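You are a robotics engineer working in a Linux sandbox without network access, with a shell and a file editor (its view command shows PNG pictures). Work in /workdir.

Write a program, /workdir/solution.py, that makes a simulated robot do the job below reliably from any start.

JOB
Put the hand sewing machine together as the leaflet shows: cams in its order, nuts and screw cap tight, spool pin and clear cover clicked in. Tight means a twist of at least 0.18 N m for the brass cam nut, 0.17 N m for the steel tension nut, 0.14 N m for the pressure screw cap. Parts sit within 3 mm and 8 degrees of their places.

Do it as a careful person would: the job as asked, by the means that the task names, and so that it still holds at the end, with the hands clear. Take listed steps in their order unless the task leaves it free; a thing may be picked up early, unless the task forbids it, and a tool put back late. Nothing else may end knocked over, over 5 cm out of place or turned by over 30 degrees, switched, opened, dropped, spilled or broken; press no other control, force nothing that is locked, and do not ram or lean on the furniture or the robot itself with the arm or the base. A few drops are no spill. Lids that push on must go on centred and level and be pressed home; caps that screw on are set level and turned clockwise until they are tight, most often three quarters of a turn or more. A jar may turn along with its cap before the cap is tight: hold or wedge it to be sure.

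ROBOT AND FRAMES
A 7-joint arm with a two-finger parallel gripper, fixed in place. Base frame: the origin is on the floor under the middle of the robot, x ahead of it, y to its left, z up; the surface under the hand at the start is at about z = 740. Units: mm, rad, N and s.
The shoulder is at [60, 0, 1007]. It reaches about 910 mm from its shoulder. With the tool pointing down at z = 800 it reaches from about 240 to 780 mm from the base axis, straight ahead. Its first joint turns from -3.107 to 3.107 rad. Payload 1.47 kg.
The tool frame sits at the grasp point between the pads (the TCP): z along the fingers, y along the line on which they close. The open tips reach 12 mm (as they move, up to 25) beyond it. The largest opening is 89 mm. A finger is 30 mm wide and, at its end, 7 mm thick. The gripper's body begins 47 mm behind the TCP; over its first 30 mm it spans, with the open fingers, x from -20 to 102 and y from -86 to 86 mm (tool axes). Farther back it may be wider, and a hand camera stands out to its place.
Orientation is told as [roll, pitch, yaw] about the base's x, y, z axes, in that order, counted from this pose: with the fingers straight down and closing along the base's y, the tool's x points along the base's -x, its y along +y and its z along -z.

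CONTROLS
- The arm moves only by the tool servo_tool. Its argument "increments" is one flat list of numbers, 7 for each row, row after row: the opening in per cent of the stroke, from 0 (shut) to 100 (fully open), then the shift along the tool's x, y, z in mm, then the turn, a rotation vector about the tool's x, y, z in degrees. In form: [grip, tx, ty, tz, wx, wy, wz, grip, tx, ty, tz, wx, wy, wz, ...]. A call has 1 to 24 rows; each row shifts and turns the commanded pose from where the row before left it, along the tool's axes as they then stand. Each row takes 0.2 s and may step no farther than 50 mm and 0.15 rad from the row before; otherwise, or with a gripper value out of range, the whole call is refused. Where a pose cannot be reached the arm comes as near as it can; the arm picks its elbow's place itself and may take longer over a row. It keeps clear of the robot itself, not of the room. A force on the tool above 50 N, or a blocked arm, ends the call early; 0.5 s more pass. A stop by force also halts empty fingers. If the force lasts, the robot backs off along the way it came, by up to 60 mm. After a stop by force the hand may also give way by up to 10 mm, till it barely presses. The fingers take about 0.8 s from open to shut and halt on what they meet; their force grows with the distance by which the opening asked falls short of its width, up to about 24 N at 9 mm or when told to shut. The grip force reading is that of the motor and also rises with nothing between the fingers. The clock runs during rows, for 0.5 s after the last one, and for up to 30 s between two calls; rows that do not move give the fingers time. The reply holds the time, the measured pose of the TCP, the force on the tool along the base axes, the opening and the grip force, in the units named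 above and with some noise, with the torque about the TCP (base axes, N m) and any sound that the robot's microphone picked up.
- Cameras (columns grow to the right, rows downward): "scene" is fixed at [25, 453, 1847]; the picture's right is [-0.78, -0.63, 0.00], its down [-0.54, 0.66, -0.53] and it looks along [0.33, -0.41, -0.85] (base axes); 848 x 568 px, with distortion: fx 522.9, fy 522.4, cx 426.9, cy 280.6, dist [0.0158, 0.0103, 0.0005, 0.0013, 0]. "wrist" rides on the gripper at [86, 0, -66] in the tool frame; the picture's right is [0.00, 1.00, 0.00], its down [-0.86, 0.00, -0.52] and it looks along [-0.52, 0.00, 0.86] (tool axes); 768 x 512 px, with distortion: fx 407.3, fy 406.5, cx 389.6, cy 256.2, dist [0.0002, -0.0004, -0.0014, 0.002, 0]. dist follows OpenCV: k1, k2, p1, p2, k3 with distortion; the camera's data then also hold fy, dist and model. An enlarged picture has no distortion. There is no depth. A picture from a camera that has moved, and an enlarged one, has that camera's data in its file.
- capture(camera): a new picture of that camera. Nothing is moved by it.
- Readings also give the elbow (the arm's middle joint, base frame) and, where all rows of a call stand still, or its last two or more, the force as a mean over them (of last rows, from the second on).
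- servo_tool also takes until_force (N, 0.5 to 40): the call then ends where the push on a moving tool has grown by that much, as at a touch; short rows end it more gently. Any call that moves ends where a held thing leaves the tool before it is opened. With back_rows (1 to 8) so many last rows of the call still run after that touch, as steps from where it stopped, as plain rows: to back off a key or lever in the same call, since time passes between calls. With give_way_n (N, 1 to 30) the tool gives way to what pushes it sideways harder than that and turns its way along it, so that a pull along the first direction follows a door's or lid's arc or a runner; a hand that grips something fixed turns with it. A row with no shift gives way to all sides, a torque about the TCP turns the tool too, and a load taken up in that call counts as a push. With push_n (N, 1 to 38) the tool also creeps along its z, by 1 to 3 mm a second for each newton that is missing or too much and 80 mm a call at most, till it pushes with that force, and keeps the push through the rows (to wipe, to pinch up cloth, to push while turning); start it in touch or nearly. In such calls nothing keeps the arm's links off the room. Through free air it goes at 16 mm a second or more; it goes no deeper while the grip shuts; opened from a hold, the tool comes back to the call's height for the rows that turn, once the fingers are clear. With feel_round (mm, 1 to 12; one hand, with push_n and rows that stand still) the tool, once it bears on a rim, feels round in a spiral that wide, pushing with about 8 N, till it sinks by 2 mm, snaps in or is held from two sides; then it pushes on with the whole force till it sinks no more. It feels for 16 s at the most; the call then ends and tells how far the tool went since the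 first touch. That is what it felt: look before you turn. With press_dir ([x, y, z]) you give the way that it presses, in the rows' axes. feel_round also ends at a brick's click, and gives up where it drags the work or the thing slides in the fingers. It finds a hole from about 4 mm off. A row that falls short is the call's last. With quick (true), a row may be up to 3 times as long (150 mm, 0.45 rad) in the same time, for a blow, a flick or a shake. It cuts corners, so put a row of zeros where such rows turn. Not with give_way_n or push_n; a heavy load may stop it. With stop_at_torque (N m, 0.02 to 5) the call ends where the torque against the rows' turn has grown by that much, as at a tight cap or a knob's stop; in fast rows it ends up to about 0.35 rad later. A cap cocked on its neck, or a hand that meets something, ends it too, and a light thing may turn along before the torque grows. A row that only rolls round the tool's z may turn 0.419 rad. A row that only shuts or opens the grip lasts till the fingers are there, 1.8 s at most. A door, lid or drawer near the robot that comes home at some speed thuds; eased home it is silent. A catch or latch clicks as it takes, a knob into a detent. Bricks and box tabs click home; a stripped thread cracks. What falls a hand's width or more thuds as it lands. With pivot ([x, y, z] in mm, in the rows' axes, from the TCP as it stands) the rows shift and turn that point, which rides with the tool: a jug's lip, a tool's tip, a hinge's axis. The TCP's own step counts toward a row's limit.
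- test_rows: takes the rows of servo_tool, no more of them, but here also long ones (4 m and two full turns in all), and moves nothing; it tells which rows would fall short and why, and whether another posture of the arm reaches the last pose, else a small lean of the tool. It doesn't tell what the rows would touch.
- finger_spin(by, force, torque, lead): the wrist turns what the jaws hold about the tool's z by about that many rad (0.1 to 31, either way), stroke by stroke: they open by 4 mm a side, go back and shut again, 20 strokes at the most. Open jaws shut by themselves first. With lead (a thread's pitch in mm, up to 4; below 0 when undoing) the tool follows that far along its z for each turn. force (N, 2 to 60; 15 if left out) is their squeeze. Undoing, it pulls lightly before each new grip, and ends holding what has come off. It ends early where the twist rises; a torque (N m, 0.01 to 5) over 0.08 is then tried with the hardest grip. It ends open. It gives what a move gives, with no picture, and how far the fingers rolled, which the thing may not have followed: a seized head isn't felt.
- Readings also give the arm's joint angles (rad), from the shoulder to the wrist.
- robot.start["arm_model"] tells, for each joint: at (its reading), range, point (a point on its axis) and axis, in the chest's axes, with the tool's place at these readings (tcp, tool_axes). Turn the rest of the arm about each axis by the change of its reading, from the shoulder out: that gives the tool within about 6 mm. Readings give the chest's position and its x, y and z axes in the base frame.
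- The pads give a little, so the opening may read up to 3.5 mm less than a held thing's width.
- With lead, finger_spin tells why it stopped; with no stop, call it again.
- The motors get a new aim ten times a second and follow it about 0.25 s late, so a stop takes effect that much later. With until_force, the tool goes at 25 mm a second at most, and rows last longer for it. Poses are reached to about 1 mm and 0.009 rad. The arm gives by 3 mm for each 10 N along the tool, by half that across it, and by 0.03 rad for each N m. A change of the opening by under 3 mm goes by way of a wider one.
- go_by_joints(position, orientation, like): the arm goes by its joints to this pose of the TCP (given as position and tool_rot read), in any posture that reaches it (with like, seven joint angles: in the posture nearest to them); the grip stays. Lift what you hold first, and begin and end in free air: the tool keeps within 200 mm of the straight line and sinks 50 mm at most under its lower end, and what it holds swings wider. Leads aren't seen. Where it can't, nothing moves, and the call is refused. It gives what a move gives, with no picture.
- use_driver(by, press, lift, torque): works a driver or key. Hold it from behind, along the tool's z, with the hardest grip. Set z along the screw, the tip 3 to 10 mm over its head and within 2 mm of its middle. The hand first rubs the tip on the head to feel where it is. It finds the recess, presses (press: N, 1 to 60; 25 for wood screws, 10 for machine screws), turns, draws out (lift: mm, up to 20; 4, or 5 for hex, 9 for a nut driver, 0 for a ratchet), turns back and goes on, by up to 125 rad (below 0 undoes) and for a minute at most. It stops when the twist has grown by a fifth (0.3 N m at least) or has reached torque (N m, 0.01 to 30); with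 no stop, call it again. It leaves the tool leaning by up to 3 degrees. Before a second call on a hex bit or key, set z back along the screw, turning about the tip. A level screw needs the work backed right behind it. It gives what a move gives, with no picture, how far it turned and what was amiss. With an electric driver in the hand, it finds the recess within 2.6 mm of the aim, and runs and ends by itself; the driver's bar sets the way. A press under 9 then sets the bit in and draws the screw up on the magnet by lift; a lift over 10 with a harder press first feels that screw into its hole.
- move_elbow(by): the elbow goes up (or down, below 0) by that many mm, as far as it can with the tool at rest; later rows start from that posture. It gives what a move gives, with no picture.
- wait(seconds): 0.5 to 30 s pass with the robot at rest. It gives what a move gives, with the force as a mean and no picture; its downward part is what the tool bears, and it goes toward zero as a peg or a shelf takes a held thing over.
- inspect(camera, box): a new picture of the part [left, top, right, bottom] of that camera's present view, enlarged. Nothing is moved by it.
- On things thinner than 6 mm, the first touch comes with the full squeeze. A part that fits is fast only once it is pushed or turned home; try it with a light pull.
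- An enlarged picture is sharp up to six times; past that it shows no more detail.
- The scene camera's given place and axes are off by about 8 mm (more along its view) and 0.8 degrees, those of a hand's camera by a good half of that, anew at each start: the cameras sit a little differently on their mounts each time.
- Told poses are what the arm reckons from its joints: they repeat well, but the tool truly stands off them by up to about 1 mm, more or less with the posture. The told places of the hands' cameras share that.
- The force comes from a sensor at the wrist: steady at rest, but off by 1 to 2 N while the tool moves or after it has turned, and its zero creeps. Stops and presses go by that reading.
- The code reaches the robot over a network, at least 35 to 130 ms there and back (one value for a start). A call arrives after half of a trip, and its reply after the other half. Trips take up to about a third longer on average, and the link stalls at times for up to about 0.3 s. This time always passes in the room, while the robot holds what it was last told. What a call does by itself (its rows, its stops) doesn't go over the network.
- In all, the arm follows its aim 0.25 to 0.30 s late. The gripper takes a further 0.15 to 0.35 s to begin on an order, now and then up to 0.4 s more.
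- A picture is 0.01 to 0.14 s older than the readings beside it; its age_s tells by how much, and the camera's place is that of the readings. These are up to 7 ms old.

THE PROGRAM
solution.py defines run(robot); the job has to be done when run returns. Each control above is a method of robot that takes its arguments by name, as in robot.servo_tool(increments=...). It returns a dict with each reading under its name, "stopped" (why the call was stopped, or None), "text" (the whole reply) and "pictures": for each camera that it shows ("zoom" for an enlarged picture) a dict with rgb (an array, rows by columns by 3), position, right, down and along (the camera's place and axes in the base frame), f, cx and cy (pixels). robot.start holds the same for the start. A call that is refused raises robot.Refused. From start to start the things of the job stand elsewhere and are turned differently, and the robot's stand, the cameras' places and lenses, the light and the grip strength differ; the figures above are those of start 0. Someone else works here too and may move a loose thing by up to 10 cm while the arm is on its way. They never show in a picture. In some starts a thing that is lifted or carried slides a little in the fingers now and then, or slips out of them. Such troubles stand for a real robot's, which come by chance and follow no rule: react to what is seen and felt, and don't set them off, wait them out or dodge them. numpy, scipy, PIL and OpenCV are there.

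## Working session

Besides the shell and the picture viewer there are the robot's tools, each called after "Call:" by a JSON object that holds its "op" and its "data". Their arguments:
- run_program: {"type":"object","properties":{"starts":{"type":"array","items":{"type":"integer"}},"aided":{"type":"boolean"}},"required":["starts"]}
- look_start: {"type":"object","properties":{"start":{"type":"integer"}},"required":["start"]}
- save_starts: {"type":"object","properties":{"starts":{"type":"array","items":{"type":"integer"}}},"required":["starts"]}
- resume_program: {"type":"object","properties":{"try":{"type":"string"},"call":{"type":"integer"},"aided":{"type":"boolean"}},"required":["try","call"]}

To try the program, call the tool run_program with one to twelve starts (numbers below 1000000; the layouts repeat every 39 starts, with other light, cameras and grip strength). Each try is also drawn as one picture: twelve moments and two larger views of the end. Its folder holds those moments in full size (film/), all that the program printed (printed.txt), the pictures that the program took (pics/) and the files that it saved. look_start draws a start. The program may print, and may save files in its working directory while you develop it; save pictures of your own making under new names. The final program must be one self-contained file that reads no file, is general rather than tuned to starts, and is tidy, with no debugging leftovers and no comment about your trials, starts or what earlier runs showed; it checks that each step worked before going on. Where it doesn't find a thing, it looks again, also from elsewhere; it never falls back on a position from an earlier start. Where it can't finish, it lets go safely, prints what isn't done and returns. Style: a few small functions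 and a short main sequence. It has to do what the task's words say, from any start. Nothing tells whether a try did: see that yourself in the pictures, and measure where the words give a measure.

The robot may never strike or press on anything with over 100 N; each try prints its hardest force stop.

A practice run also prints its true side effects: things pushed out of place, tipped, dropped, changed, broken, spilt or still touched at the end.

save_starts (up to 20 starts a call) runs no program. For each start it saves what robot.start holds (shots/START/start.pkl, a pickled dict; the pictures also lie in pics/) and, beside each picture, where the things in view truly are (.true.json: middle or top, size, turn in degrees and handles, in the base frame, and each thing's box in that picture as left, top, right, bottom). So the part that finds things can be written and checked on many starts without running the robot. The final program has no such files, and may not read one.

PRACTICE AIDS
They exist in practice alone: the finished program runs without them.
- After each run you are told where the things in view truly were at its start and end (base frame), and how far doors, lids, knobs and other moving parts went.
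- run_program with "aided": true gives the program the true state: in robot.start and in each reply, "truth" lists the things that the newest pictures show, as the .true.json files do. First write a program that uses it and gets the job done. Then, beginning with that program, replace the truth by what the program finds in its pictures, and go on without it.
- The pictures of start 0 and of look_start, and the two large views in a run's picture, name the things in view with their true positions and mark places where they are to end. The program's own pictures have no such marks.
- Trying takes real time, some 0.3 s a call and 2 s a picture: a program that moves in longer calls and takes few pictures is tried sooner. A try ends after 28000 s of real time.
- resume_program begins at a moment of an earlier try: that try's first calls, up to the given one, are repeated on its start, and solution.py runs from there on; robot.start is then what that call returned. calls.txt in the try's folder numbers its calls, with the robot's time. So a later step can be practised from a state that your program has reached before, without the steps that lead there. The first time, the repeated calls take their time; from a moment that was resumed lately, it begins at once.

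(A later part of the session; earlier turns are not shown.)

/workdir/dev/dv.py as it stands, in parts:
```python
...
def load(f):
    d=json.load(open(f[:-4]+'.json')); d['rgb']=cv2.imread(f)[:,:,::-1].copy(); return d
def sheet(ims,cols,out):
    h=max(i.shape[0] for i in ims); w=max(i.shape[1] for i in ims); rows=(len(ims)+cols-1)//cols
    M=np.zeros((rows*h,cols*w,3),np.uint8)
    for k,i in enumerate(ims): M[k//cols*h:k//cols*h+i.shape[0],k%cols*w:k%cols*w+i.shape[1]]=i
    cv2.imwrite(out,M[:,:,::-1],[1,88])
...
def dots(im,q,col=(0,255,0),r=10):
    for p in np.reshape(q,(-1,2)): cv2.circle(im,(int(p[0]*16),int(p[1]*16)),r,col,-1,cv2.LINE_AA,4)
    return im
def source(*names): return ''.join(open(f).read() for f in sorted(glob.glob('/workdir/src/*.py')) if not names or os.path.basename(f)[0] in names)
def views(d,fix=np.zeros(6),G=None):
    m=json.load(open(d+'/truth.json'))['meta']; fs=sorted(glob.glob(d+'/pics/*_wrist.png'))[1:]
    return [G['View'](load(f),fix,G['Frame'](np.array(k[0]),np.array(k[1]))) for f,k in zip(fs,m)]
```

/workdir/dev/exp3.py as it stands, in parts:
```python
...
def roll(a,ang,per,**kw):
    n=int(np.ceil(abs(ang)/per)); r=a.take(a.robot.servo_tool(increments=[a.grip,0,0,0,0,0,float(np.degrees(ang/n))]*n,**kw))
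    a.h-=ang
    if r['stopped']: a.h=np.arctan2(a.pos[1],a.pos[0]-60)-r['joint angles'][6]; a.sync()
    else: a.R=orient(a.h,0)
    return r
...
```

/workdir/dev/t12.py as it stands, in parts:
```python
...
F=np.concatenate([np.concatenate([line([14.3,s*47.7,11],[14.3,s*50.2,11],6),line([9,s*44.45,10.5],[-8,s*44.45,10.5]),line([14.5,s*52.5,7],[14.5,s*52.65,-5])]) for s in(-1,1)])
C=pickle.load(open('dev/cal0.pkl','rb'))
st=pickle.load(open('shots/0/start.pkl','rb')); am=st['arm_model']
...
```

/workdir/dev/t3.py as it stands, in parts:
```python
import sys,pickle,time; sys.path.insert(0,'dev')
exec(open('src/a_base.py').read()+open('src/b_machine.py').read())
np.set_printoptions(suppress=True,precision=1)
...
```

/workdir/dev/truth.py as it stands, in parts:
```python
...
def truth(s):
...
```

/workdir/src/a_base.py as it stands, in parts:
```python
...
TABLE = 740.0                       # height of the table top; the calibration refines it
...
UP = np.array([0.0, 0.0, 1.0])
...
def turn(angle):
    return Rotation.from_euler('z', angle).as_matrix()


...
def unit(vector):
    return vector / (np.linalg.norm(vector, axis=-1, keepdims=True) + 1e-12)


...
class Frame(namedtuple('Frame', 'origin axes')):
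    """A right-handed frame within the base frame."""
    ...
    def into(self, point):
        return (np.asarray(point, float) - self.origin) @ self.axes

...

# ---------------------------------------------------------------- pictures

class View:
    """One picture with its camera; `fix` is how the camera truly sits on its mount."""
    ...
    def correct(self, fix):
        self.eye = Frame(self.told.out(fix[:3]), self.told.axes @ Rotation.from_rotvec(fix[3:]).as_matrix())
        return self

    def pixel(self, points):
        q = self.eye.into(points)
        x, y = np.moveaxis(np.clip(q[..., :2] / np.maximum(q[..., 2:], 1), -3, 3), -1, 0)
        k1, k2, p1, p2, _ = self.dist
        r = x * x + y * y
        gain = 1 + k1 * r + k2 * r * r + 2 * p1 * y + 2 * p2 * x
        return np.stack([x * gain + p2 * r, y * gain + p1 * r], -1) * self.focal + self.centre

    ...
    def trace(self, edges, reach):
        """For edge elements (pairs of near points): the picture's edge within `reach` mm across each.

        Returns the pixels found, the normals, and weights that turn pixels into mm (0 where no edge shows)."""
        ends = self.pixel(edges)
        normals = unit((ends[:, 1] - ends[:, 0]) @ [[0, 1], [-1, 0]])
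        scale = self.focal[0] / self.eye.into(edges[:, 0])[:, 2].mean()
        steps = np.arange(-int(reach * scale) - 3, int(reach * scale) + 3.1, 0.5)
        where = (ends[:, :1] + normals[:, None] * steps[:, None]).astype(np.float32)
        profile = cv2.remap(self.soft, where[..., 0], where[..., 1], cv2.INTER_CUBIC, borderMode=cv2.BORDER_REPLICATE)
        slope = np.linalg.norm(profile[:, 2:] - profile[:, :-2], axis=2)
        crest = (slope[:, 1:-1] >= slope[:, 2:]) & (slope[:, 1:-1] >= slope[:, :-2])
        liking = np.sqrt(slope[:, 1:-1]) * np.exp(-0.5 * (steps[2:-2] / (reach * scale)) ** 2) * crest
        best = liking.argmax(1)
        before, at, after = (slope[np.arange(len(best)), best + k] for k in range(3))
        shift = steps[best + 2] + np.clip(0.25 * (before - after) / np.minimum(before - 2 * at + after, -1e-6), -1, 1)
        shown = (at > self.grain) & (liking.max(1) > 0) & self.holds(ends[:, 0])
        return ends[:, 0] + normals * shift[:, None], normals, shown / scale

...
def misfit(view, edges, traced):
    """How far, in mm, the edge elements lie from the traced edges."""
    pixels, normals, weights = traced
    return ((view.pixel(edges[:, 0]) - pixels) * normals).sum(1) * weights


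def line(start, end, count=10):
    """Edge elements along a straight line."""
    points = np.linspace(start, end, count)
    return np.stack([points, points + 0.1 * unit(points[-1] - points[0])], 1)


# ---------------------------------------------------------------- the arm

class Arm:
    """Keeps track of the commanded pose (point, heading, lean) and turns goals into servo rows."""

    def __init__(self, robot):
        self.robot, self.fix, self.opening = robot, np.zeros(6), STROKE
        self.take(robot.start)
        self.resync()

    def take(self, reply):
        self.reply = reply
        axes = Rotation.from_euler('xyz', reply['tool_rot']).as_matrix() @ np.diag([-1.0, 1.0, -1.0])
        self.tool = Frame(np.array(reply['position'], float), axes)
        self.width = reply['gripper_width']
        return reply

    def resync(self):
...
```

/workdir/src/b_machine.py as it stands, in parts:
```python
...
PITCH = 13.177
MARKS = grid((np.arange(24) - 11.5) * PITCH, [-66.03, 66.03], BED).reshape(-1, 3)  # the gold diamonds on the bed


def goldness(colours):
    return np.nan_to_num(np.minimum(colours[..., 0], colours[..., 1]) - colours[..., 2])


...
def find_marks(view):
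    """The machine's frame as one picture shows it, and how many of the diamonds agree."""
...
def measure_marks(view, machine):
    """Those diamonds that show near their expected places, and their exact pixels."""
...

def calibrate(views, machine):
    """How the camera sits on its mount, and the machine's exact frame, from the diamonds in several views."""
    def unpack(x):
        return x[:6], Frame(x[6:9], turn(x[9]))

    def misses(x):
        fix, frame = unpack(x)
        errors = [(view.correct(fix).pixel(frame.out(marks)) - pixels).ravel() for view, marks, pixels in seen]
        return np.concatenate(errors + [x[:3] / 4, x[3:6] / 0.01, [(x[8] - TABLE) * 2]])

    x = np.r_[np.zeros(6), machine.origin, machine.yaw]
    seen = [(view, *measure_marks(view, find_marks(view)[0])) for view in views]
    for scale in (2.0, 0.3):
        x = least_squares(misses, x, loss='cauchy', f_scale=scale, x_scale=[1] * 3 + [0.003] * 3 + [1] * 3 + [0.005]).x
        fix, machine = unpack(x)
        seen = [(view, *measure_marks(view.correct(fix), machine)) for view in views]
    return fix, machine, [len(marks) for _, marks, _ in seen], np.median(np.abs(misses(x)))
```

View /workdir/v/a.jpg

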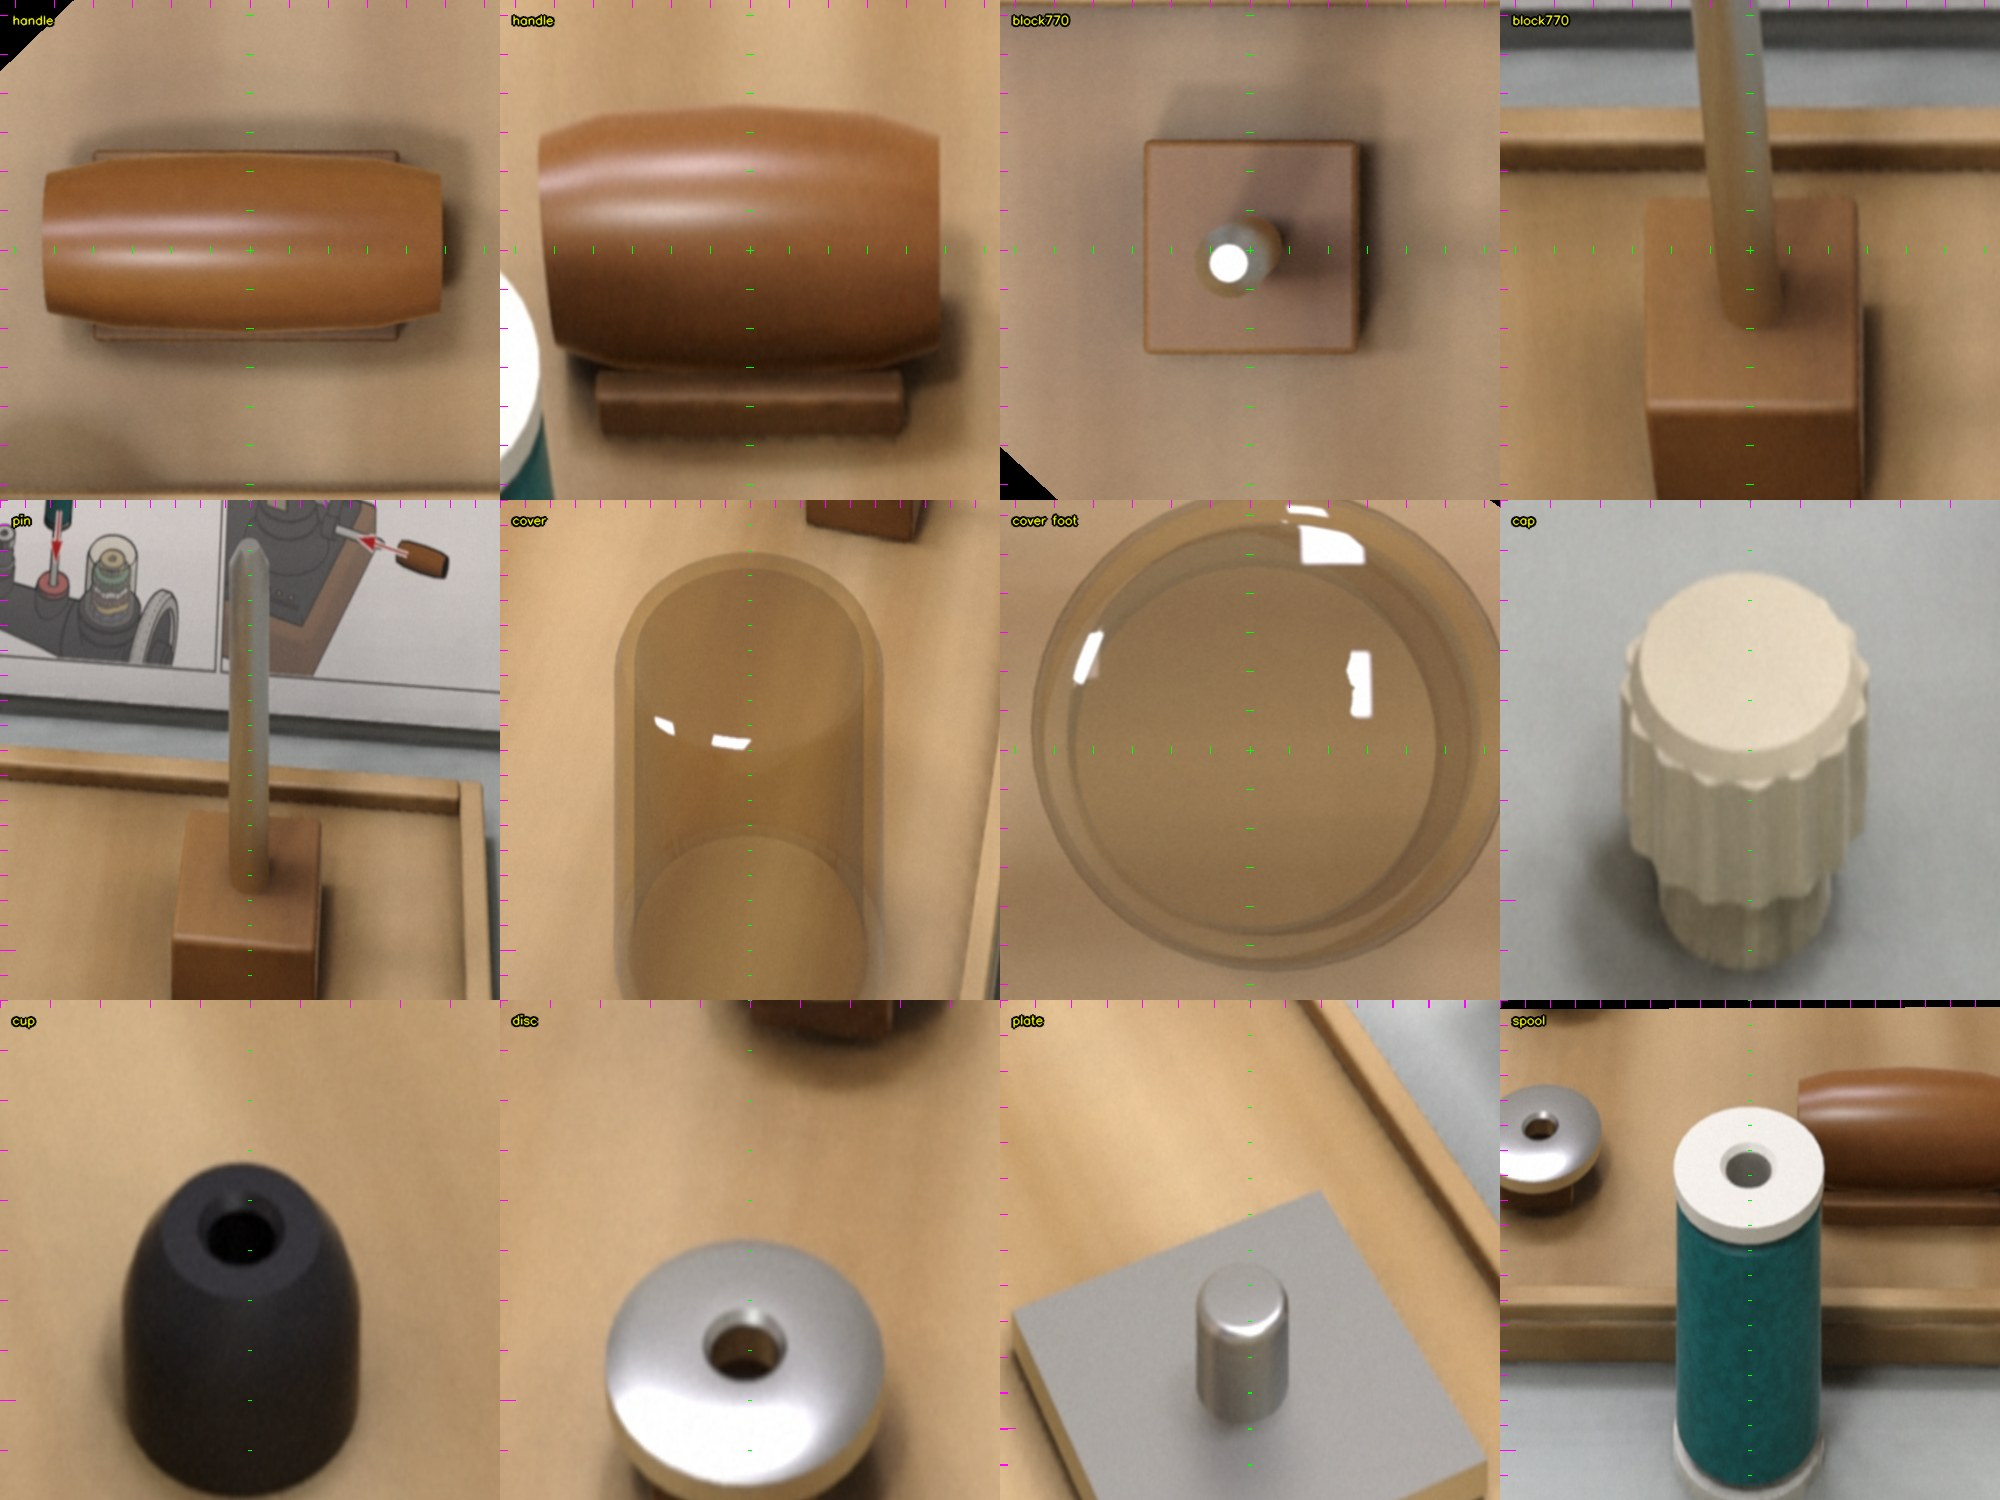

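```bash
cd /workdir; python - <<'E'
s=open('src/a_base.py').read()
s=s.replace('''def line(start, end, count=10):
    """Edge elements along a straight line."""
    points = np.linspace(start, end, count)
    return np.stack([points, points + 0.1 * unit(points[-1] - points[0])], 1)
''','''def line(start, end, count=10):
    points = np.linspace(start, end, count)
    return np.stack([points, points + 0.1 * unit(points[-1] - points[0])], 1)


def rim(radius, z, lobes=0, middle=0.0, span=2 * np.pi):
    count = int(span * (4 + radius / 2 + lobes / 3))
    angle = middle + span * ((np.arange(count)[:, None] + [0.5, 0.51]) / count - 0.5)
    radius = radius + (1.35 * np.cos(lobes * angle) if lobes else 0)
    return np.stack([radius * np.cos(angle), radius * np.sin(angle), np.full(angle.shape, z)], -1)


def oblong(half_x, half_y, z):
    corners = np.array([[half_x, half_y, z], [-half_x, half_y, z], [-half_x, -half_y, z], [half_x, -half_y, z]])
    return np.concatenate([line(0.9 * a + 0.1 * b, 0.1 * a + 0.9 * b, 12) for a, b in zip(corners, np.roll(corners, 1, 0))])


def flanks(radius, low, high, eye):
    """The two side lines of an upright cylinder as seen from `eye`."""
    spread = np.arccos(radius / max(np.hypot(eye[0], eye[1]), radius))
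    sides = [turn(np.arctan2(eye[1], eye[0]) + sign * spread) @ [radius, 0, 0] for sign in (-1, 1)]
    return np.concatenate([line(side + low * UP, side + high * UP, int(6 + (high - low) / 4)) for side in sides])
''')
s=s.replace("# ---------------------------------------------------------------- pictures\n","# ---------------------------------------------------------------- pictures\n# An outline is an array of edge elements, each a pair of near points.\n")
s=s.replace("For edge elements (pairs of near points): the picture's edge within `reach` mm across each.","The picture's edge within `reach` mm across each edge element.")
open('src/a_base.py','w').write(s)
s=open('src/b_machine.py').read()
i=s.index('def calibrate')
s=s[:i]+'''def post_tips(eye):
    """The outline of the three threaded posts' tips."""
    return np.concatenate([np.concatenate([rim(radius - 1, top), flanks(radius, top - 9, top - 1.5, eye - [x, 0, 0])]) + [x, 0, 0]
                           for x, radius, top in POSTS])


def calibrate(far, near, machine):
    """The camera's true mount, the grasp point's offset from the told one, and the machine's exact frame.

    They are fitted together to the diamonds, the open fingers and, in the near views, the posts."""
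    def unpack(x):
        for view in far + near:
            view.correct(x[:6])
        return x[:6], x[6:9], Frame(x[9:12], turn(x[12]))

    def outlines(offset, frame):
        return ([(view, view.tool.out(FINGERS + offset), 3) for view in far]
                + [(view, frame.out(post_tips(frame.into(view.eye.origin))), 1) for view in near])

    def misses(x):
        _, offset, frame = unpack(x)
        errors = [(view.pixel(frame.out(marks)) - pixels).ravel() / 0.5 for view, marks, pixels in seen]
        errors += [misfit(view, edges, found) / 0.2 for (view, edges, _), found in zip(outlines(offset, frame), traced)]
        return np.r_[np.arcsinh(np.concatenate(errors)), x[:3] / 2, x[3:6] / 0.004, offset * 2, (x[11] - TABLE) * 3]

    x = np.r_[np.zeros(9), machine.origin, machine.yaw]
    seen, traced = [(view, *measure_marks(view, find_marks(view)[0])) for view in far], []
    for reach in (1.3, 1.0, 0.6, 0.4, 0.4):
        x = least_squares(misses, x, x_scale='jac', ftol=1e-4).x
        fix, offset, machine = unpack(x)
        seen = [(view, *measure_marks(view, machine)) for view in far + near]
        traced = [view.trace(edges, reach * slack) for view, edges, slack in outlines(offset, machine)]
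    return fix, offset, machine, np.median(np.abs(misses(x)))
'''
s=s.replace("# the gold diamonds on the bed\n","""# the gold diamonds on the bed
STUD, TENSION, PIN_HOLE, SHAFT = -68.7, -8.7, 53.3, 120.3
POSTS = [(STUD, 4.0, 237.0), (TENSION, 3.0, 262.0), (SHAFT, 3.0, 277.0)]              # x, radius, top
FINGERS = np.concatenate([line(np.multiply(a, [1, side, 1]), np.multiply(b, [1, side, 1])) for side in (-1, 1) for a, b in (
    ([14.3, 47.7, 11], [14.3, 50.2, 11]), ([9, 44.45, 10.5], [-8, 44.45, 10.5]), ([14.5, 52.5, 7], [14.5, 52.65, -5]))])
""")
open('src/b_machine.py','w').write(s)
E
cat > dev/t14.py <<'E'
from dv import *
exec(source('a','b'))
R=[]
for d in sorted(glob.glob('runs/016_start*')):
    A=views(d,G=globals()); t0=time.time(); far=[A[i] for i in (1,2,3,7)]; near=[A[i] for i in (11,13,14,16)]
    fix,off,M,e=calibrate(far,near,find_marks(A[1])[0]); print(d[-7:],fix[:3],(fix[3:]*1000).round(1),off,M.origin,np.degrees(M.yaw).round(2),e,time.time()-t0)
    Z=[View(load(k),fix) for k in sorted(glob.glob(d+'/pics/*_zoom.png'))[1:]]
    for k,(u,r,top) in enumerate(POSTS):
        out=[]
        for v in (Z[:3] if k==2 else Z[3:] if k==0 else A[11:]):
            v.correct(fix); p=M.out(u,0,0); E=M.out(np.concatenate([rim(r-1,top),flanks(r,top-9,top-1.5,M.into(v.eye.origin)-[u,0,0])])+[u,0,0]); q=np.zeros(2)
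            for reach in (1.2,.8,.5):
                t=v.trace(E+np.r_[q,0],reach); q=least_squares(lambda q:misfit(v,E+np.r_[q,0],t),q,loss='cauchy',f_scale=reach/5).x
            out.append((np.r_[q,0]@M.axes)[:2].round(2).tolist())
        print('   ',u,out)
E
python dev/t14.py
```

```text
start13 [-1.72  0.18  2.2 ] [4.  5.4 8.5] [-0.68  0.12 -0.46] [484.35  83.3  741.11] -89.9 0.39404333935907054 6.264101982116699
    -68.7 [[-0.56, -0.55], [-0.06, -0.28], [0.08, 0.04]]
    -8.7 [[0.16, -0.05], [-0.66, -0.85], [0.0, 0.0], [-0.81, -0.53], [-0.48, 1.14], [0.21, -0.17]]
    120.3 [[0.09, -0.37], [-0.1, -0.12], [-0.27, -0.3]]
start21 [ 0.01 -1.14  4.03] [-0.4 -1.3 -5.3] [-0.48 -1.95 -1.  ] [484.46 -13.55 740.56] -90.25 0.5046777838150474 6.403655290603638
    -68.7 [[-0.27, 0.37], [0.7, -0.06], [-0.4, -0.95]]
    -8.7 [[-2.6, -0.35], [-0.76, 0.88], [0.0, 0.0], [0.4, 0.68], [-1.01, 1.28], [-3.9, -1.03]]
    120.3 [[-0.68, 1.31], [0.77, -1.42], [-0.3, -0.17]]
start24 [-5.34 -2.18  6.85] [-6.5 19.8  9.9] [ 1.23 -0.7  -0.51] [433.33  33.75 740.11] -90.68 0.4274477332915958 6.052596569061279
    -68.7 [[-2.5, 0.57], [0.61, 0.77], [-0.12, 0.28]]
    -8.7 [[-0.04, 0.08], [0.85, 0.2], [0.0, 0.0], [0.02, 0.52], [-1.11, -1.35], [81791.65, 3238.91]]
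    120.3 [[0.34, 0.82], [0.81, 0.8], [-0.86, -0.39]]
start27 [-6.93 -0.17  5.94] [-0.6 20.9  8.1] [ 1.06 -0.35 -1.34] [434.9  -15.1  739.52] -90.57 0.304645299934852 6.497960567474365
    -68.7 [[-0.51, 0.46], [1.01, -0.5], [0.32, -0.11]]
    -8.7 [[-1.42, -1.1], [-0.77, -0.75], [0.0, 0.0], [0.22, 0.44], [-0.28, -1.81], [98097.81, 5278.6]]
    120.3 [[0.45, 0.33], [0.55, -1.47], [0.35, 0.24]]
```

```bash
cd /workdir; cat > dev/t15.py <<'E'
from dv import *
src=source('a','b').replace("        seen = [(view, *measure_marks(view, machine)) for view in far + near]","        print(x[:3],x[3:6]*1000,x[6:],[len(m) for _,m,_ in seen]); seen = [(view, *measure_marks(view, machine)) for view in far + near]")
exec(src)
ims=[]
for d in ('runs/016_start24','runs/016_start21'):
    A=views(d,G=globals()); t0=time.time(); far=[A[i] for i in (1,2,3,7)]; near=[A[i] for i in (11,13,14,16)]
    print([find_marks(v)[0].origin for v in far])
    fix,off,M,e=calibrate(far,near,find_marks(A[1])[0])
    for v in near:
        im=v.rgb.copy(); dots(im,v.pixel(M.out(post_tips(M.into(v.eye.origin)))[:,0])); dots(im,v.pixel(v.tool.out(FINGERS+off)[:,0])); dots(im,v.pixel(M.out(MARKS)),(255,0,0)); ims.append(im)
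sheet(ims[:6],3,'v/a.jpg')
E
python dev/t15.py
```

```text
[array([433.,  37., 740.]), array([431.,  33., 740.]), array([431.  ,  44.18, 740.  ]), array([435.,  35., 740.])]
[-5.43 -1.81  4.81] [-5.26 22.59 18.84] [  0.    -0.    -0.   433.24  33.08 740.23  -1.59] [48, 48, 33, 48]
[-5.24 -1.56  5.8 ] [-4.97 20.79 15.27] [  0.28  -0.26  -1.26 433.14  33.36 740.2   -1.59] [48, 48, 8, 48, 36, 1, 26, 48]
[-5.43 -1.69  6.51] [-5.39 20.51 11.92] [  1.03  -0.78  -1.27 433.21  33.53 740.17  -1.59] [48, 48, 5, 48, 37, 14, 26, 48]
[-5.42 -1.96  6.79] [-6.   20.12 10.33] [  1.16  -0.76  -0.83 433.28  33.69 740.15  -1.58] [48, 48, 3, 48, 37, 20, 26, 48]
[-5.34 -2.18  6.85] [-6.49 19.76  9.88] [  1.23  -0.7   -0.51 433.33  33.75 740.11  -1.58] [48, 48, 2, 48, 37, 20, 26, 48]
[array([483., -15., 740.]), array([485., -15., 740.]), array([481.92,  33.7 , 740.  ]), array([483., -11., 740.])]
[-1.64 -2.19  4.76] [-3.32  3.74  3.97] [ -0.    -0.    -0.   484.39 -13.58 740.06  -1.58] [48, 48, 25, 48]
[-0.88 -1.22  4.09] [-0.78  1.77  2.85] [ -0.29  -2.62  -1.09 484.5  -13.64 740.71  -1.58] [48, 48, 0, 48, 34, 20, 28, 48]
[-0.3  -1.07  4.01] [-0.37 -0.16 -0.49] [ -0.38  -2.28  -1.02 484.53 -13.54 740.68  -1.58] [48, 48, 0, 48, 34, 20, 28, 48]
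[-0.13 -1.06  4.01] [-0.28 -0.91 -4.  ] [ -0.55  -2.1   -1.01 484.46 -13.54 740.68  -1.58] [48, 48, 24, 48, 34, 20, 28, 48]
[ 0.01 -1.14  4.03] [-0.43 -1.31 -5.35] [ -0.48  -1.95  -1.   484.46 -13.55 740.56  -1.58] [48, 48, 25, 48, 34, 20, 28, 48]
```

View /workdir/v/a.jpg

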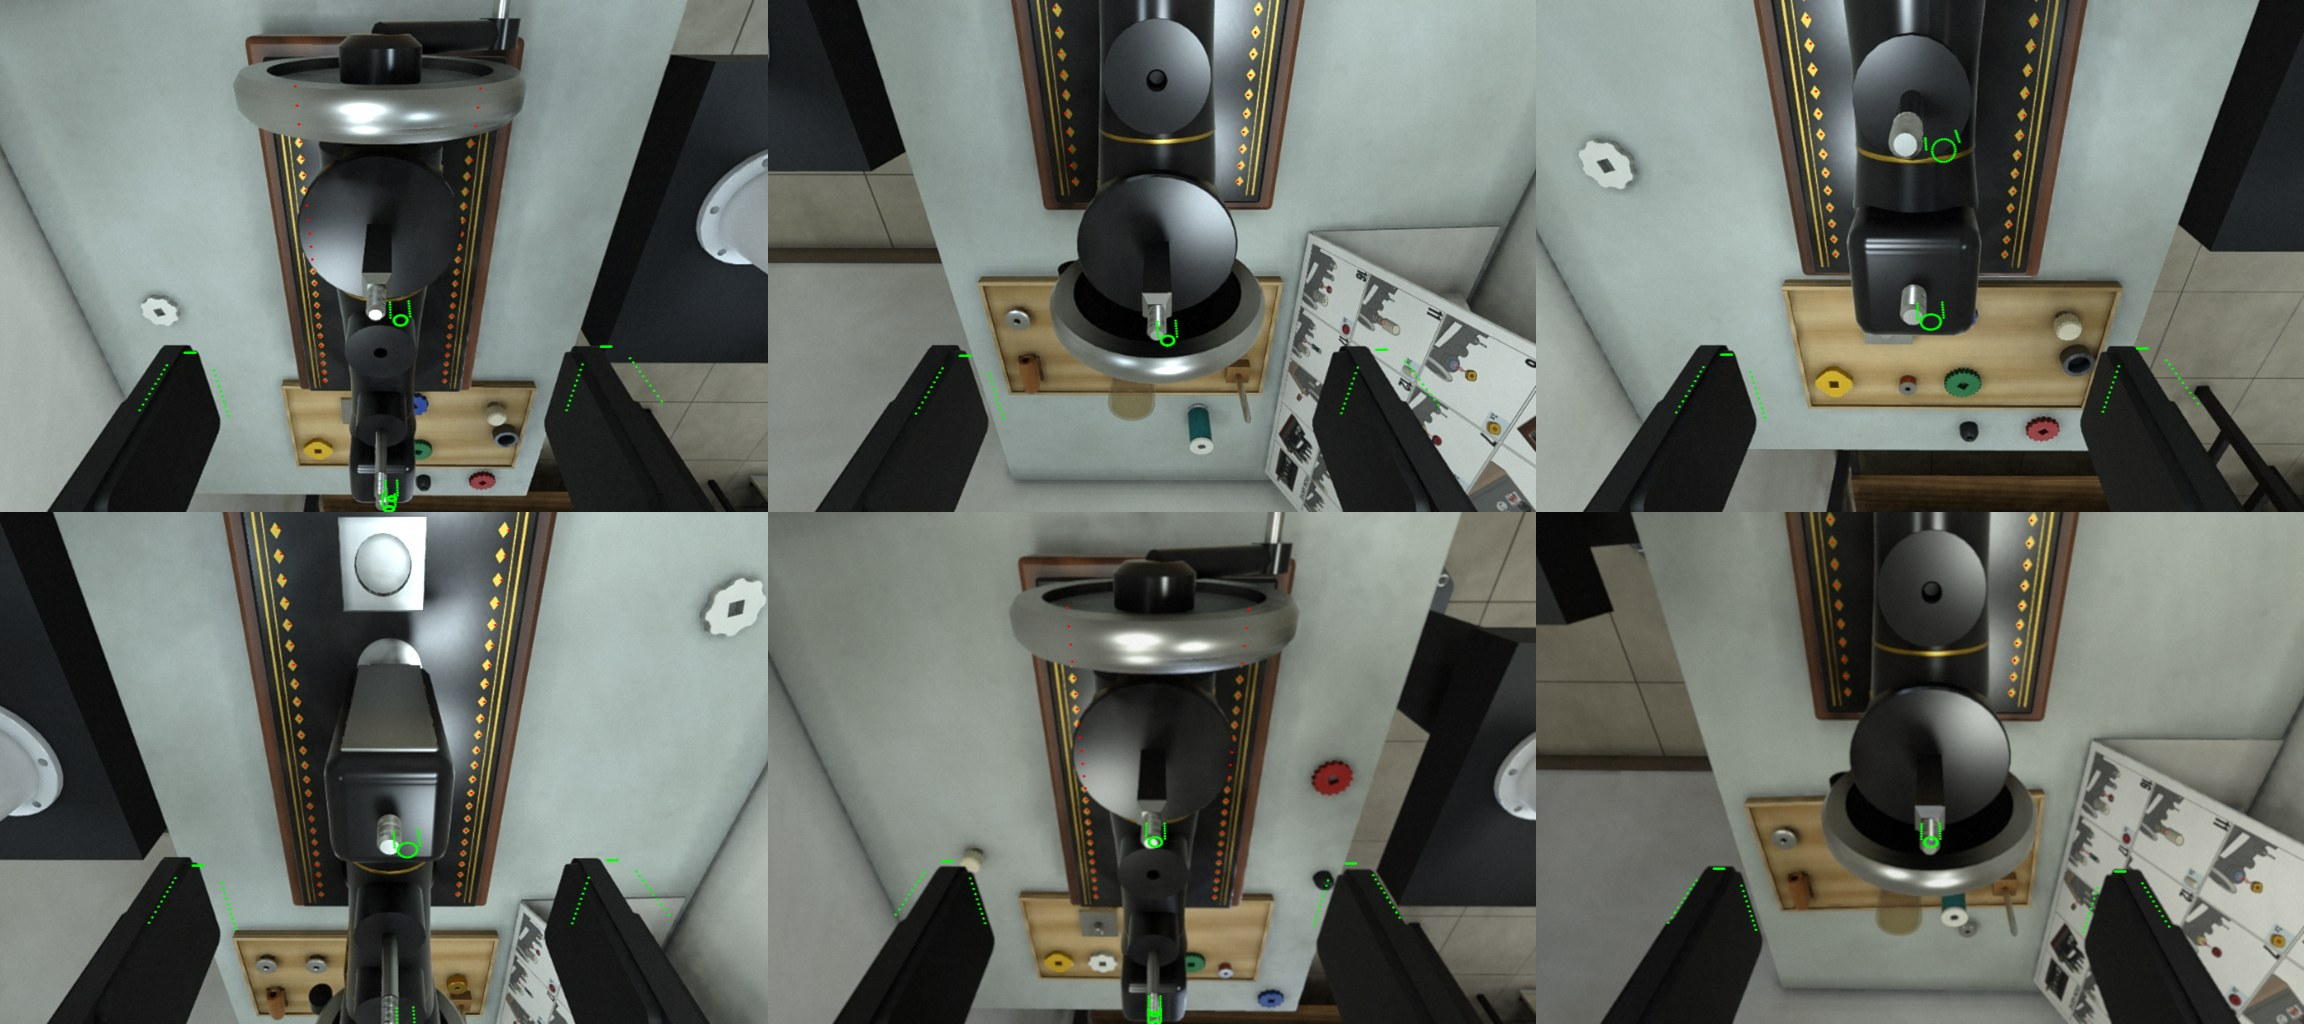

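```bash
cd /workdir; cat > dev/t16.py <<'E'
from dv import *
exec(source('a','b'))
for d in ('runs/016_start21','runs/016_start27','runs/016_start13'):
    A=views(d,G=globals()); meta=json.load(open(d+'/truth.json'))['meta']; R0=A[0].tool.axes.T@A[0].told.axes
    for v,m in zip(A,meta): print(v.tool.into(v.told.origin),(Rotation.from_matrix(v.tool.axes.T@v.told.axes@R0.T).as_rotvec()*1000).round(1),np.round(m[2],2),m[6])
    print()
E
python dev/t16.py; cat runs/016_start21/pics/005_wrist.json; tail -12 runs/016_start21/calls.txt
```

```text
[ 86.48  -0.65 -66.36] [0. 0. 0.] [ 0.   -0.74 -0.    2.13 -0.    1.16  0.  ] [-0.6, -0.0, 0.1]
[ 86.5   -1.01 -66.36] [ 0.4 -0.6 -0.1] [-0.04 -0.77 -0.01  2.53  0.03  0.73 -0.06] [0.1, -0.2, -0.2]
[ 87.27  -0.58 -65.76] [-2.9  3.  -0.4] [ 0.2  -0.39 -0.3   2.07  0.44  1.3  -1.36] [0.3, -0.0, -0.2]
[ 86.88  -1.01 -66.2 ] [-1.6  1.5 -1. ] [ 0.69 -0.31  0.03  2.04  0.01  0.96 -0.01] [0.1, -0.2, 0.3]
[ 86.37  -1.   -66.45] [ 0.8  2.7 -1. ] [ 0.39 -0.72  0.    2.13  0.    1.64 -0.01] [-0.3, 0.2, -0.1]
[ 86.53  -0.57 -66.01] [-0.4  1.2  0.5] [ 0.32 -0.02 -0.02  1.82  0.    0.79 -0.  ] [-0.2, 0.2, 0.3]
[ 86.07  -0.87 -66.4 ] [-1.8 -1.  -0.3] [-0.23 -0.06  0.01  1.86  0.    0.79  0.  ] [0.3, 1.9, 0.0]
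[ 85.91  -0.33 -66.96] [-2.4 -1.8 -1.4] [-0.28 -0.4   0.34  2.08 -0.41  1.28  1.32] [0.3, 0.5, -0.5]
[ 85.93  -0.79 -66.56] [-0.6 -1.4 -1.5] [-0.47 -0.69 -0.    2.11 -0.    1.61  0.  ] [0.0, -0.2, -0.4]
[ 85.75  -0.46 -66.72] [-1.3 -1.3 -1.1] [-0.84 -0.14 -0.01  1.86 -0.    1.03  0.  ] [0.2, 0.1, -0.2]
[ 86.52  -0.67 -66.65] [-2.3  1.  -0. ] [-1.73  0.27  0.84  1.59  0.66  0.91 -1.26] [-0.1, -0.2, -0.3]
[ 85.67   0.28 -66.67] [-3.7 -0.9 -1.9] [-0.45 -0.12  0.13  1.92  0.02  1.34  1.25] [0.5, 0.3, -0.2]
[ 85.96  -0.97 -66.26] [-0.5 -1.1 -1.7] [-0.36 -0.12  0.04  1.93  0.    1.33 -0.31] [-0.1, 0.3, 0.2]
[ 87.43  -0.29 -66.33] [-3.   2.5 -2.4] [-0.27 -0.12 -0.04  1.93 -0.    1.33 -1.88] [-0.3, 0.1, 0.0]
[ 85.63   0.26 -66.13] [-2.5 -2.4 -0.9] [ 0.1  -0.17  0.02  2.09  0.    1.22  1.7 ] [-0.1, 0.2, 0.2]
[ 86.2  -1.1 -66.2] [ 0.3 -0.5 -0.8] [ 0.19 -0.17 -0.06  2.09 -0.01  1.22  0.14] [-0.2, 0.0, 0.0]
[ 87.17  -0.06 -66.37] [-2.2  3.  -1.9] [ 0.18 -0.17 -0.05  2.1  -0.01  1.22 -1.43] [-0.4, -0.5, 0.1]

[ 86.41  -1.02 -66.45] [0. 0. 0.] [ 0.   -0.74 -0.    2.12 -0.    1.16  0.01] [0.1, 0.3, 0.0]
[ 86.51  -1.19 -66.55] [-1.5  0.7  1.6] [-0.04 -0.97 -0.01  2.62  0.03  0.85 -0.06] [-0.4, 0.1, 0.2]
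[ 87.36  -0.35 -66.2 ] [-3.1  1.6 -0. ] [ 0.19 -0.56 -0.28  2.2   0.39  1.32 -1.32] [-0.4, 0.1, 0.1]
[ 87.44  -1.23 -65.93] [-1.9  0.8 -0.5] [ 0.76 -0.42  0.02  2.14  0.01  0.97 -0.01] [0.4, -0.2, -0.1]
[ 87.08  -1.11 -66.4 ] [-0.7  1.   0.6] [ 0.48 -0.86 -0.    2.2  -0.    1.71  0.01] [-0.1, -0.3, 0.2]
[ 86.78  -1.53 -66.06] [-1.5  1.   0.1] [ 0.36 -0.18 -0.03  1.98 -0.01  0.79  0.01] [0.1, -0.1, 0.6]
[ 86.3   -0.72 -66.58] [0.7 1.1 0.6] [-0.22 -0.23 -0.01  2.04 -0.    0.78  0.  ] [-0.2, 0.6, -0.1]
[ 85.61  -0.34 -67.16] [-0.8 -0.4  0.2] [-0.26 -0.58  0.31  2.21 -0.36  1.3   1.27] [0.3, -0.4, 0.0]
[ 85.72  -0.99 -66.43] [ 0.6 -0.7  0.1] [-0.54 -0.82  0.    2.18  0.    1.69 -0.  ] [0.0, -0.1, -0.2]
[ 85.65  -0.58 -66.7 ] [-1.3 -1.6  2.2] [-0.92 -0.26  0.    1.96  0.    1.03  0.  ] [0.3, 0.1, 0.3]
[ 86.37  -1.11 -66.51] [-0.5  2.6  0.6] [-1.12  0.1   0.    1.68  0.92  1.08 -1.45] [-0.6, 0.4, 0.3]
[ 85.17   0.18 -66.56] [-2.  -1.3  0.8] [-0.36 -0.28  0.01  2.09  0.    1.33  1.23] [-0.4, 0.3, -0.1]
[ 85.93  -1.17 -66.73] [-1.6  1.9  1. ] [-0.34 -0.28 -0.01  2.09  0.    1.33 -0.34] [0.2, -0.2, -0.1]
[ 87.67  -0.08 -66.18] [-4.2  1.3  0.1] [-0.33 -0.29 -0.01  2.09 -0.    1.33 -1.91] [-0.5, 0.1, 0.5]
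[ 85.07   0.05 -66.57] [ 0.3 -0.2 -0.5] [ 0.12 -0.34  0.02  2.25  0.01  1.23  1.71] [-0.7, -0.3, -0.3]
[ 86.26  -1.41 -66.67] [-0.8  2.3 -0.8] [ 0.16 -0.34 -0.01  2.25 -0.    1.23  0.16] [-0.2, -0.3, -0.1]
[ 87.73  -0.24 -66.32] [-3.3  1.3  0.2] [ 0.17 -0.34 -0.02  2.25 -0.    1.23 -1.42] [0.0, -0.4, 0.1]

[ 86.03   0.61 -66.75] [0. 0. 0.] [ 0.   -0.74 -0.    2.13 -0.    1.15  0.  ] [-0.3, -0.2, 0.2]
[ 85.75   0.62 -66.87] [-0.7  0.4  0.2] [ 0.2  -0.73  0.07  2.5  -0.17  0.75  0.35] [0.6, -0.2, 0.2]
[ 85.84  -0.85 -66.64] [-0.6 -1.3  0.8] [ 0.43 -0.4  -0.26  2.11  0.4   1.15 -1.14] [0.3, 0.2, 0.0]
[ 85.81  -0.06 -66.77] [ 0.4 -2.  -0. ] [ 0.83 -0.07  0.01  1.81  0.    0.96 -0.01] [-0.3, 0.3, -0.4]
[ 85.67   0.24 -66.8 ] [-0.6 -0.6 -0.5] [ 0.63 -0.57 -0.    2.04  0.    1.57  0.  ] [-0.4, 0.0, -0.4]
[ 85.74   0.37 -66.84] [ 0.6 -0.6  0.3] [ 0.51  0.1  -0.07  1.67  0.01  0.82 -0.01] [0.0, 0.1, 0.1]
[ 85.7    0.28 -66.72] [-1.2  0.8  0.6] [-0.04 -0.11 -0.02  1.91 -0.    0.79  0.  ] [0.5, 1.0, 0.1]
[ 86.94   0.95 -66.11] [ 1.  -0.1  1.5] [ 0.1  -0.29  0.25  1.96 -0.48  1.46  1.6 ] [0.4, 0.2, 0.1]
[ 86.23   0.75 -66.48] [-0.1  0.2  1.2] [-0.2  -0.78 -0.    2.16 -0.    1.67  0.  ] [-0.1, -0.1, 0.1]
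[ 86.19   0.7  -66.37] [-0.4 -0.2  1. ] [-0.7  -0.38 -0.01  2.07 -0.01  1.05  0.01] [-0.2, 0.1, -0.4]
[ 85.84   0.63 -66.69] [ 1.1 -0.2 -1. ] [-0.24 -0.11 -0.61  1.92  0.84  0.84 -1.3 ] [0.4, -0.2, -0.1]
[ 86.9    0.84 -66.5 ] [ 2.6  0.2 -0.1] [-0.09 -0.19  0.    2.    0.    1.33  1.48] [-0.2, -0.2, -0.5]
[ 85.8   0.8 -66.2] [-0.5 -0.4  1.4] [-0.08 -0.18 -0.01  2.    0.    1.33 -0.09] [-0.4, 0.0, 0.0]
[ 85.87  -0.72 -66.77] [ 1.2 -1.4  1.1] [-0.07 -0.18 -0.02  2.   -0.    1.33 -1.66] [0.3, -0.2, -0.5]
[ 87.03   0.85 -66.52] [ 2.3 -0.2  1. ] [ 0.22 -0.09  0.12  2.01  0.01  1.23  1.9 ] [-0.3, 0.0, -0.2]
[ 85.57   0.47 -66.31] [-1.   1.1  1.5] [ 0.26 -0.1   0.09  2.02  0.    1.22  0.34] [-0.1, -0.8, 0.3]
[ 86.23  -0.59 -66.53] [-0.2 -3.6  0.6] [ 0.3  -0.1   0.04  2.02  0.    1.22 -1.23] [-0.3, 0.2, 0.4]

{"position": [459.6, 0.8, 1340.7], "right": [-0.0007, -1.0, -0.0015], "down": [-0.9984, 0.0008, -0.0561], "along": [0.0561, 0.0015, -0.9984], "f": 407.3, "cx": 389.6, "cy": 256.2, "fy": 406.5, "dist": [0.0002, -0.0004, -0.0014, 0.002, 0], "model": "radial", "age_s": 0.017}60 69.3 s go_by_joints
61 70.5 s servo_tool
62 71.6 s wait
63 71.7 s capture
64 71.8 s inspect
65 73.0 s servo_tool
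66 75.5 s go_by_joints
67 76.7 s servo_tool
68 77.7 s wait
69 77.8 s capture
70 77.9 s inspect
71 79.2 s servo_tool
```

```bash
cd /workdir; cat > dev/t17.py <<'E'
from dv import *
exec(source('a','b'))
C={d:(f,Frame(*M)) for d,f,M in pickle.load(open('dev/cal0.pkl','rb'))}
P=[];RR=[]
for d in sorted(glob.glob('runs/01[56]_start*')):
    A=views(d,G=globals()); P+=[v.tool.into(v.told.origin) for v in A]; RR+=[v.tool.axes.T@v.told.axes for v in A]
p0=np.mean(P,0); R0=Rotation.from_matrix(RR).mean(); print(p0,R0.as_matrix().round(4)); R0=R0.as_matrix()
for d in sorted(glob.glob('runs/01[56]_start*')):
    k=d.replace('016','015')
    if k not in C: continue
    fix,M=C[k]; A=views(d,fix,G=globals()); A=A[:8]+A[11:]; seen=[measure_marks(v,M) for v in A]; T=[v.told for v in A]; out=[]
    for lam in (-1,-.5,0,.5,1,1.5,2):
        for v,t in zip(A,T):
            w=Rotation.from_matrix(v.tool.axes@R0@t.axes.T).as_rotvec()
            v.told=Frame(t.origin+lam*(v.tool.out(p0)-t.origin),Rotation.from_rotvec(w*lam).as_matrix()@t.axes)
        def res(x):
            Mx=Frame(x[6:9],Rotation.from_rotvec([x[10],x[11],0]).as_matrix()@turn(x[9])); return np.concatenate([(v.correct(x[:6]).pixel(Mx.out(m))-p).ravel() for v,(m,p) in zip(A,seen)])
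        s=least_squares(res,np.r_[fix,M.origin,M.yaw,0,0],x_scale='jac'); out.append(np.sqrt(np.mean(s.fun**2)).round(3))
        if lam in (0,1): print('      ',lam,s.x[:3],s.x[3:6]*1000,s.x[6:9],np.degrees(s.x[9]).round(2),s.x[10:]*1000)
    print(d,np.array(out))
E
python dev/t17.py
```

```text
[ 86.48  -0.03 -66.37] [[-0.   -0.86 -0.52]
 [ 1.   -0.   -0.  ]
 [ 0.   -0.52  0.86]]
       0 [-0.77 -0.1   3.06] [3.9  3.56 8.34] [484.86  83.09 739.81] -89.84 [-0.94 -2.1 ]
       1 [-0.88  0.23  2.62] [4.97 4.12 8.51] [485.14  84.36 740.04] -89.87 [-0.22 -0.03]
runs/015_start13 [0.26 0.21 0.19 0.19 0.23 0.28 0.35]
       0 [-0.12  0.51 -2.81] [-9.69 -5.1  -3.13] [391.52 437.27 739.95] -45.01 [ 0.77 -0.99]
       1 [-0.54 -1.2  -2.1 ] [-13.17  -4.22  -3.35] [390.06 437.55 739.45] -45.0 [0.86 0.52]
runs/015_start16 [0.27 0.2  0.15 0.13 0.16 0.22 0.3 ]
       0 [-0.93 -1.76  3.97] [-2.48  0.01 -7.67] [484.62 -13.01 740.75] -90.03 [ 3.5  -5.39]
       1 [ 0.17 -1.72  3.9 ] [-2.09 -2.07 -6.63] [485.13 -15.17 740.86] -90.1 [ 2.67 -8.71]
runs/015_start21 [0.32 0.28 0.27 0.3  0.35 0.42 0.49]
       0 [1.3  2.74 1.56] [ 6.68  5.11 -0.3 ] [485.76  83.64 740.18] -89.9 [ 0.28 -1.2 ]
       1 [0.16 2.09 2.24] [ 5.51  7.61 -2.2 ] [485.18  84.53 739.41] -89.83 [-1.25 -3.51]
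runs/015_start22 [0.22 0.17 0.13 0.14 0.18 0.23 0.29]
       0 [0.44 2.06 3.91] [ 4.47  1.95 -2.83] [435.29 -14.64 740.44] -89.99 [ 1.4  -0.38]
       1 [1.35 0.71 3.19] [ 1.3   0.39 -2.45] [434.8  -16.25 741.43] -90.0 [ 1.93 -0.15]
runs/015_start27 [0.27 0.2  0.15 0.15 0.2  0.27 0.35]
       0 [-1.14 -3.24  7.71] [ 6.95 -0.07  5.55] [435.78  32.22 739.9 ] -90.0 [ 0.86 -1.31]
       1 [-2.38 -3.34  8.6 ] [6.56 2.44 3.3 ] [435.05  33.64 739.07] -89.97 [ 0.77 -3.27]
runs/015_start33 [0.23 0.18 0.16 0.17 0.22 0.28 0.35]
       0 [ 0.25 -5.51  5.38] [ 1.4  -7.02  3.33] [485.56  32.53 739.92] -89.98 [-0.88 -1.05]
       1 [ 0.6  -5.97  5.25] [ 0.09 -7.83  3.85] [485.05  33.96 740.14] -90.0 [0.9  0.96]
runs/015_start35 [0.15 0.12 0.11 0.11 0.12 0.15 0.19]
       0 [ 1.97 -1.26 -4.21] [-0.51  2.06  2.75] [355.34 401.53 740.46] -45.06 [1.36 0.45]
       1 [ 0.57 -2.33 -2.3 ] [-2.68  5.07  3.89] [354.65 401.39 739.12] -45.04 [-4.47  0.68]
runs/015_start37 [0.31 0.22 0.16 0.17 0.24 0.33 0.44]
       0 [-1.35  0.5   1.82] [4.99 4.42 8.29] [484.66  83.21 740.97] -89.87 [-2.3  -1.37]
       1 [-1.83  0.53  2.1 ] [5.61 6.42 9.37] [485.19  84.25 740.49] -89.86 [-1.03 -3.42]
runs/016_start13 [0.43 0.34 0.27 0.23 0.25 0.3  0.39]
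       0 [ 0.12 -2.3   4.34] [-3.37 -1.06 -6.54] [484.66 -13.31 740.64] -90.05 [ 6.   -3.97]
       1 [ 0.57 -2.46  4.93] [-3.63 -2.21 -7.38] [484.92 -15.32 740.47] -90.0 [ 3.49 -2.35]
runs/016_start21 [0.61 0.52 0.47 0.47 0.53 0.63 0.75]
       0 [0.1  1.82 4.36] [ 4.09  2.65 -2.56] [435.08 -14.78 739.96] -90.0 [0.34 0.2 ]
       1 [0.31 1.49 4.39] [ 3.22  2.43 -3.21] [434.73 -16.47 740.01] -89.98 [-0.2  0.8]
runs/016_start27 [0.4  0.32 0.27 0.27 0.32 0.41 0.5 ]
```

```bash
cd /workdir; cat runs/016_start21/pics/045_*.json runs/016_start21/pics/046_*.json 2>/dev/null | head -c 900; ls runs/016_start21/pics | tail -8; echo; cat runs/016_start21/pics/069_wrist.json; echo; cat runs/016_start21/pics/070_zoom.json; python - <<'E'
import pickle,numpy as np
from scipy.spatial.transform import Rotation
for s in (0,1,2,3,4,5):
    st=pickle.load(open(f'/workdir/shots/{s}/start.pkl','rb')); p=st['pictures']['wrist']
    R=Rotation.from_euler('xyz',st['tool_rot']).as_matrix()@np.diag([-1,1,-1.])
    print(((np.array(p['position'])-st['position'])@R).round(2),(np.array(p['along'])@R).round(4),(np.array(p['right'])@R).round(4),p['f'],p['cx'],p['cy'])
print(st.keys())
E
```

```text
075_wrist.json
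075_wrist.png
076_zoom.json
076_zoom.png
082_wrist.json
082_wrist.png
083_zoom.json
083_zoom.png


[ 85.3   0.2 -66.4] [-5.164e-01 -5.000e-04  8.564e-01] [-4.e-04  1.e+00  4.e-04] 407.3 389.6 256.2
[ 85.1   -0.67 -66.1 ] [-0.5168  0.001   0.856 ] [ 9.e-04  1.e+00 -6.e-04] 407.3 389.6 256.2
[ 86.77  -0.7  -66.57] [-0.517   0.0022  0.856 ] [ 2.9e-03  1.0e+00 -7.0e-04] 407.3 389.6 256.2
[ 85.4   -0.37 -66.3 ] [-0.5186 -0.001   0.8551] [-1.3e-03  1.0e+00  3.0e-04] 407.3 389.6 256.2
[ 86.     1.06 -66.2 ] [-5.176e-01  3.000e-04  8.556e-01] [1.3e-03 1.0e+00 3.0e-04] 407.3 389.6 256.2
[ 86.    -1.36 -66.69] [-5.169e-01  6.000e-04  8.560e-01] [ 1.e-04  1.e+00 -5.e-04] 407.3 389.6 256.2
dict_keys(['stopped', 'text', 'time_s', 'position', 'tool_rot', 'wrist_force', 'wrist_torque', 'gripper_width', 'grip_force', 'joint angles', 'elbow', 'chest position', 'chest axes', 'pictures', 'arm_model'])cat: runs/016_start21/pics/069_wrist.json: No such file or directory
cat: runs/016_start21/pics/070_zoom.json: No such file or directory
```

```bash
cd /workdir; cat runs/016_start21/pics/082_wrist.json; echo; cat runs/016_start21/pics/083_zoom.json; echo; cat runs/016_start21/pics/075_wrist.json; echo; cat runs/016_start21/pics/076_zoom.json; grep -n "capture\|inspect" -r runs/00[3-9]*/printed.txt | head -5
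```

```text
{"position": [482.6, 140.5, 1078.3], "right": [1.0, -0.0022, 0.0017], "down": [-0.0027, -0.8562, 0.5166], "along": [0.0003, -0.5166, -0.8562], "f": 407.3, "cx": 389.6, "cy": 256.2, "fy": 406.5, "dist": [0.0002, -0.0004, -0.0014, 0.002, 0], "model": "radial", "age_s": 0.036}
{"position": [482.6, 140.5, 1078.3], "right": [1.0, -0.0023, 0.0017], "down": [-0.0028, -0.8562, 0.5166], "along": [0.0003, -0.5166, -0.8562], "f": 1622.3, "cx": 383.3, "cy": 24.5, "age_s": 0.016}
{"position": [569.0, 54.8, 1078.2], "right": [-0.0028, -1.0, -0.0008], "down": [-0.8555, 0.0019, 0.5179], "along": [-0.5179, 0.0021, -0.8555], "f": 407.3, "cx": 389.6, "cy": 256.2, "fy": 406.5, "dist": [0.0002, -0.0004, -0.0014, 0.002, 0], "model": "radial", "age_s": 0.02}
{"position": [569.1, 54.8, 1078.2], "right": [-0.0028, -1.0, -0.0008], "down": [-0.8555, 0.0019, 0.5179], "along": [-0.5179, 0.002, -0.8555], "f": 1622.3, "cx": 371.1, "cy": 36.7, "age_s": 0.034}
```

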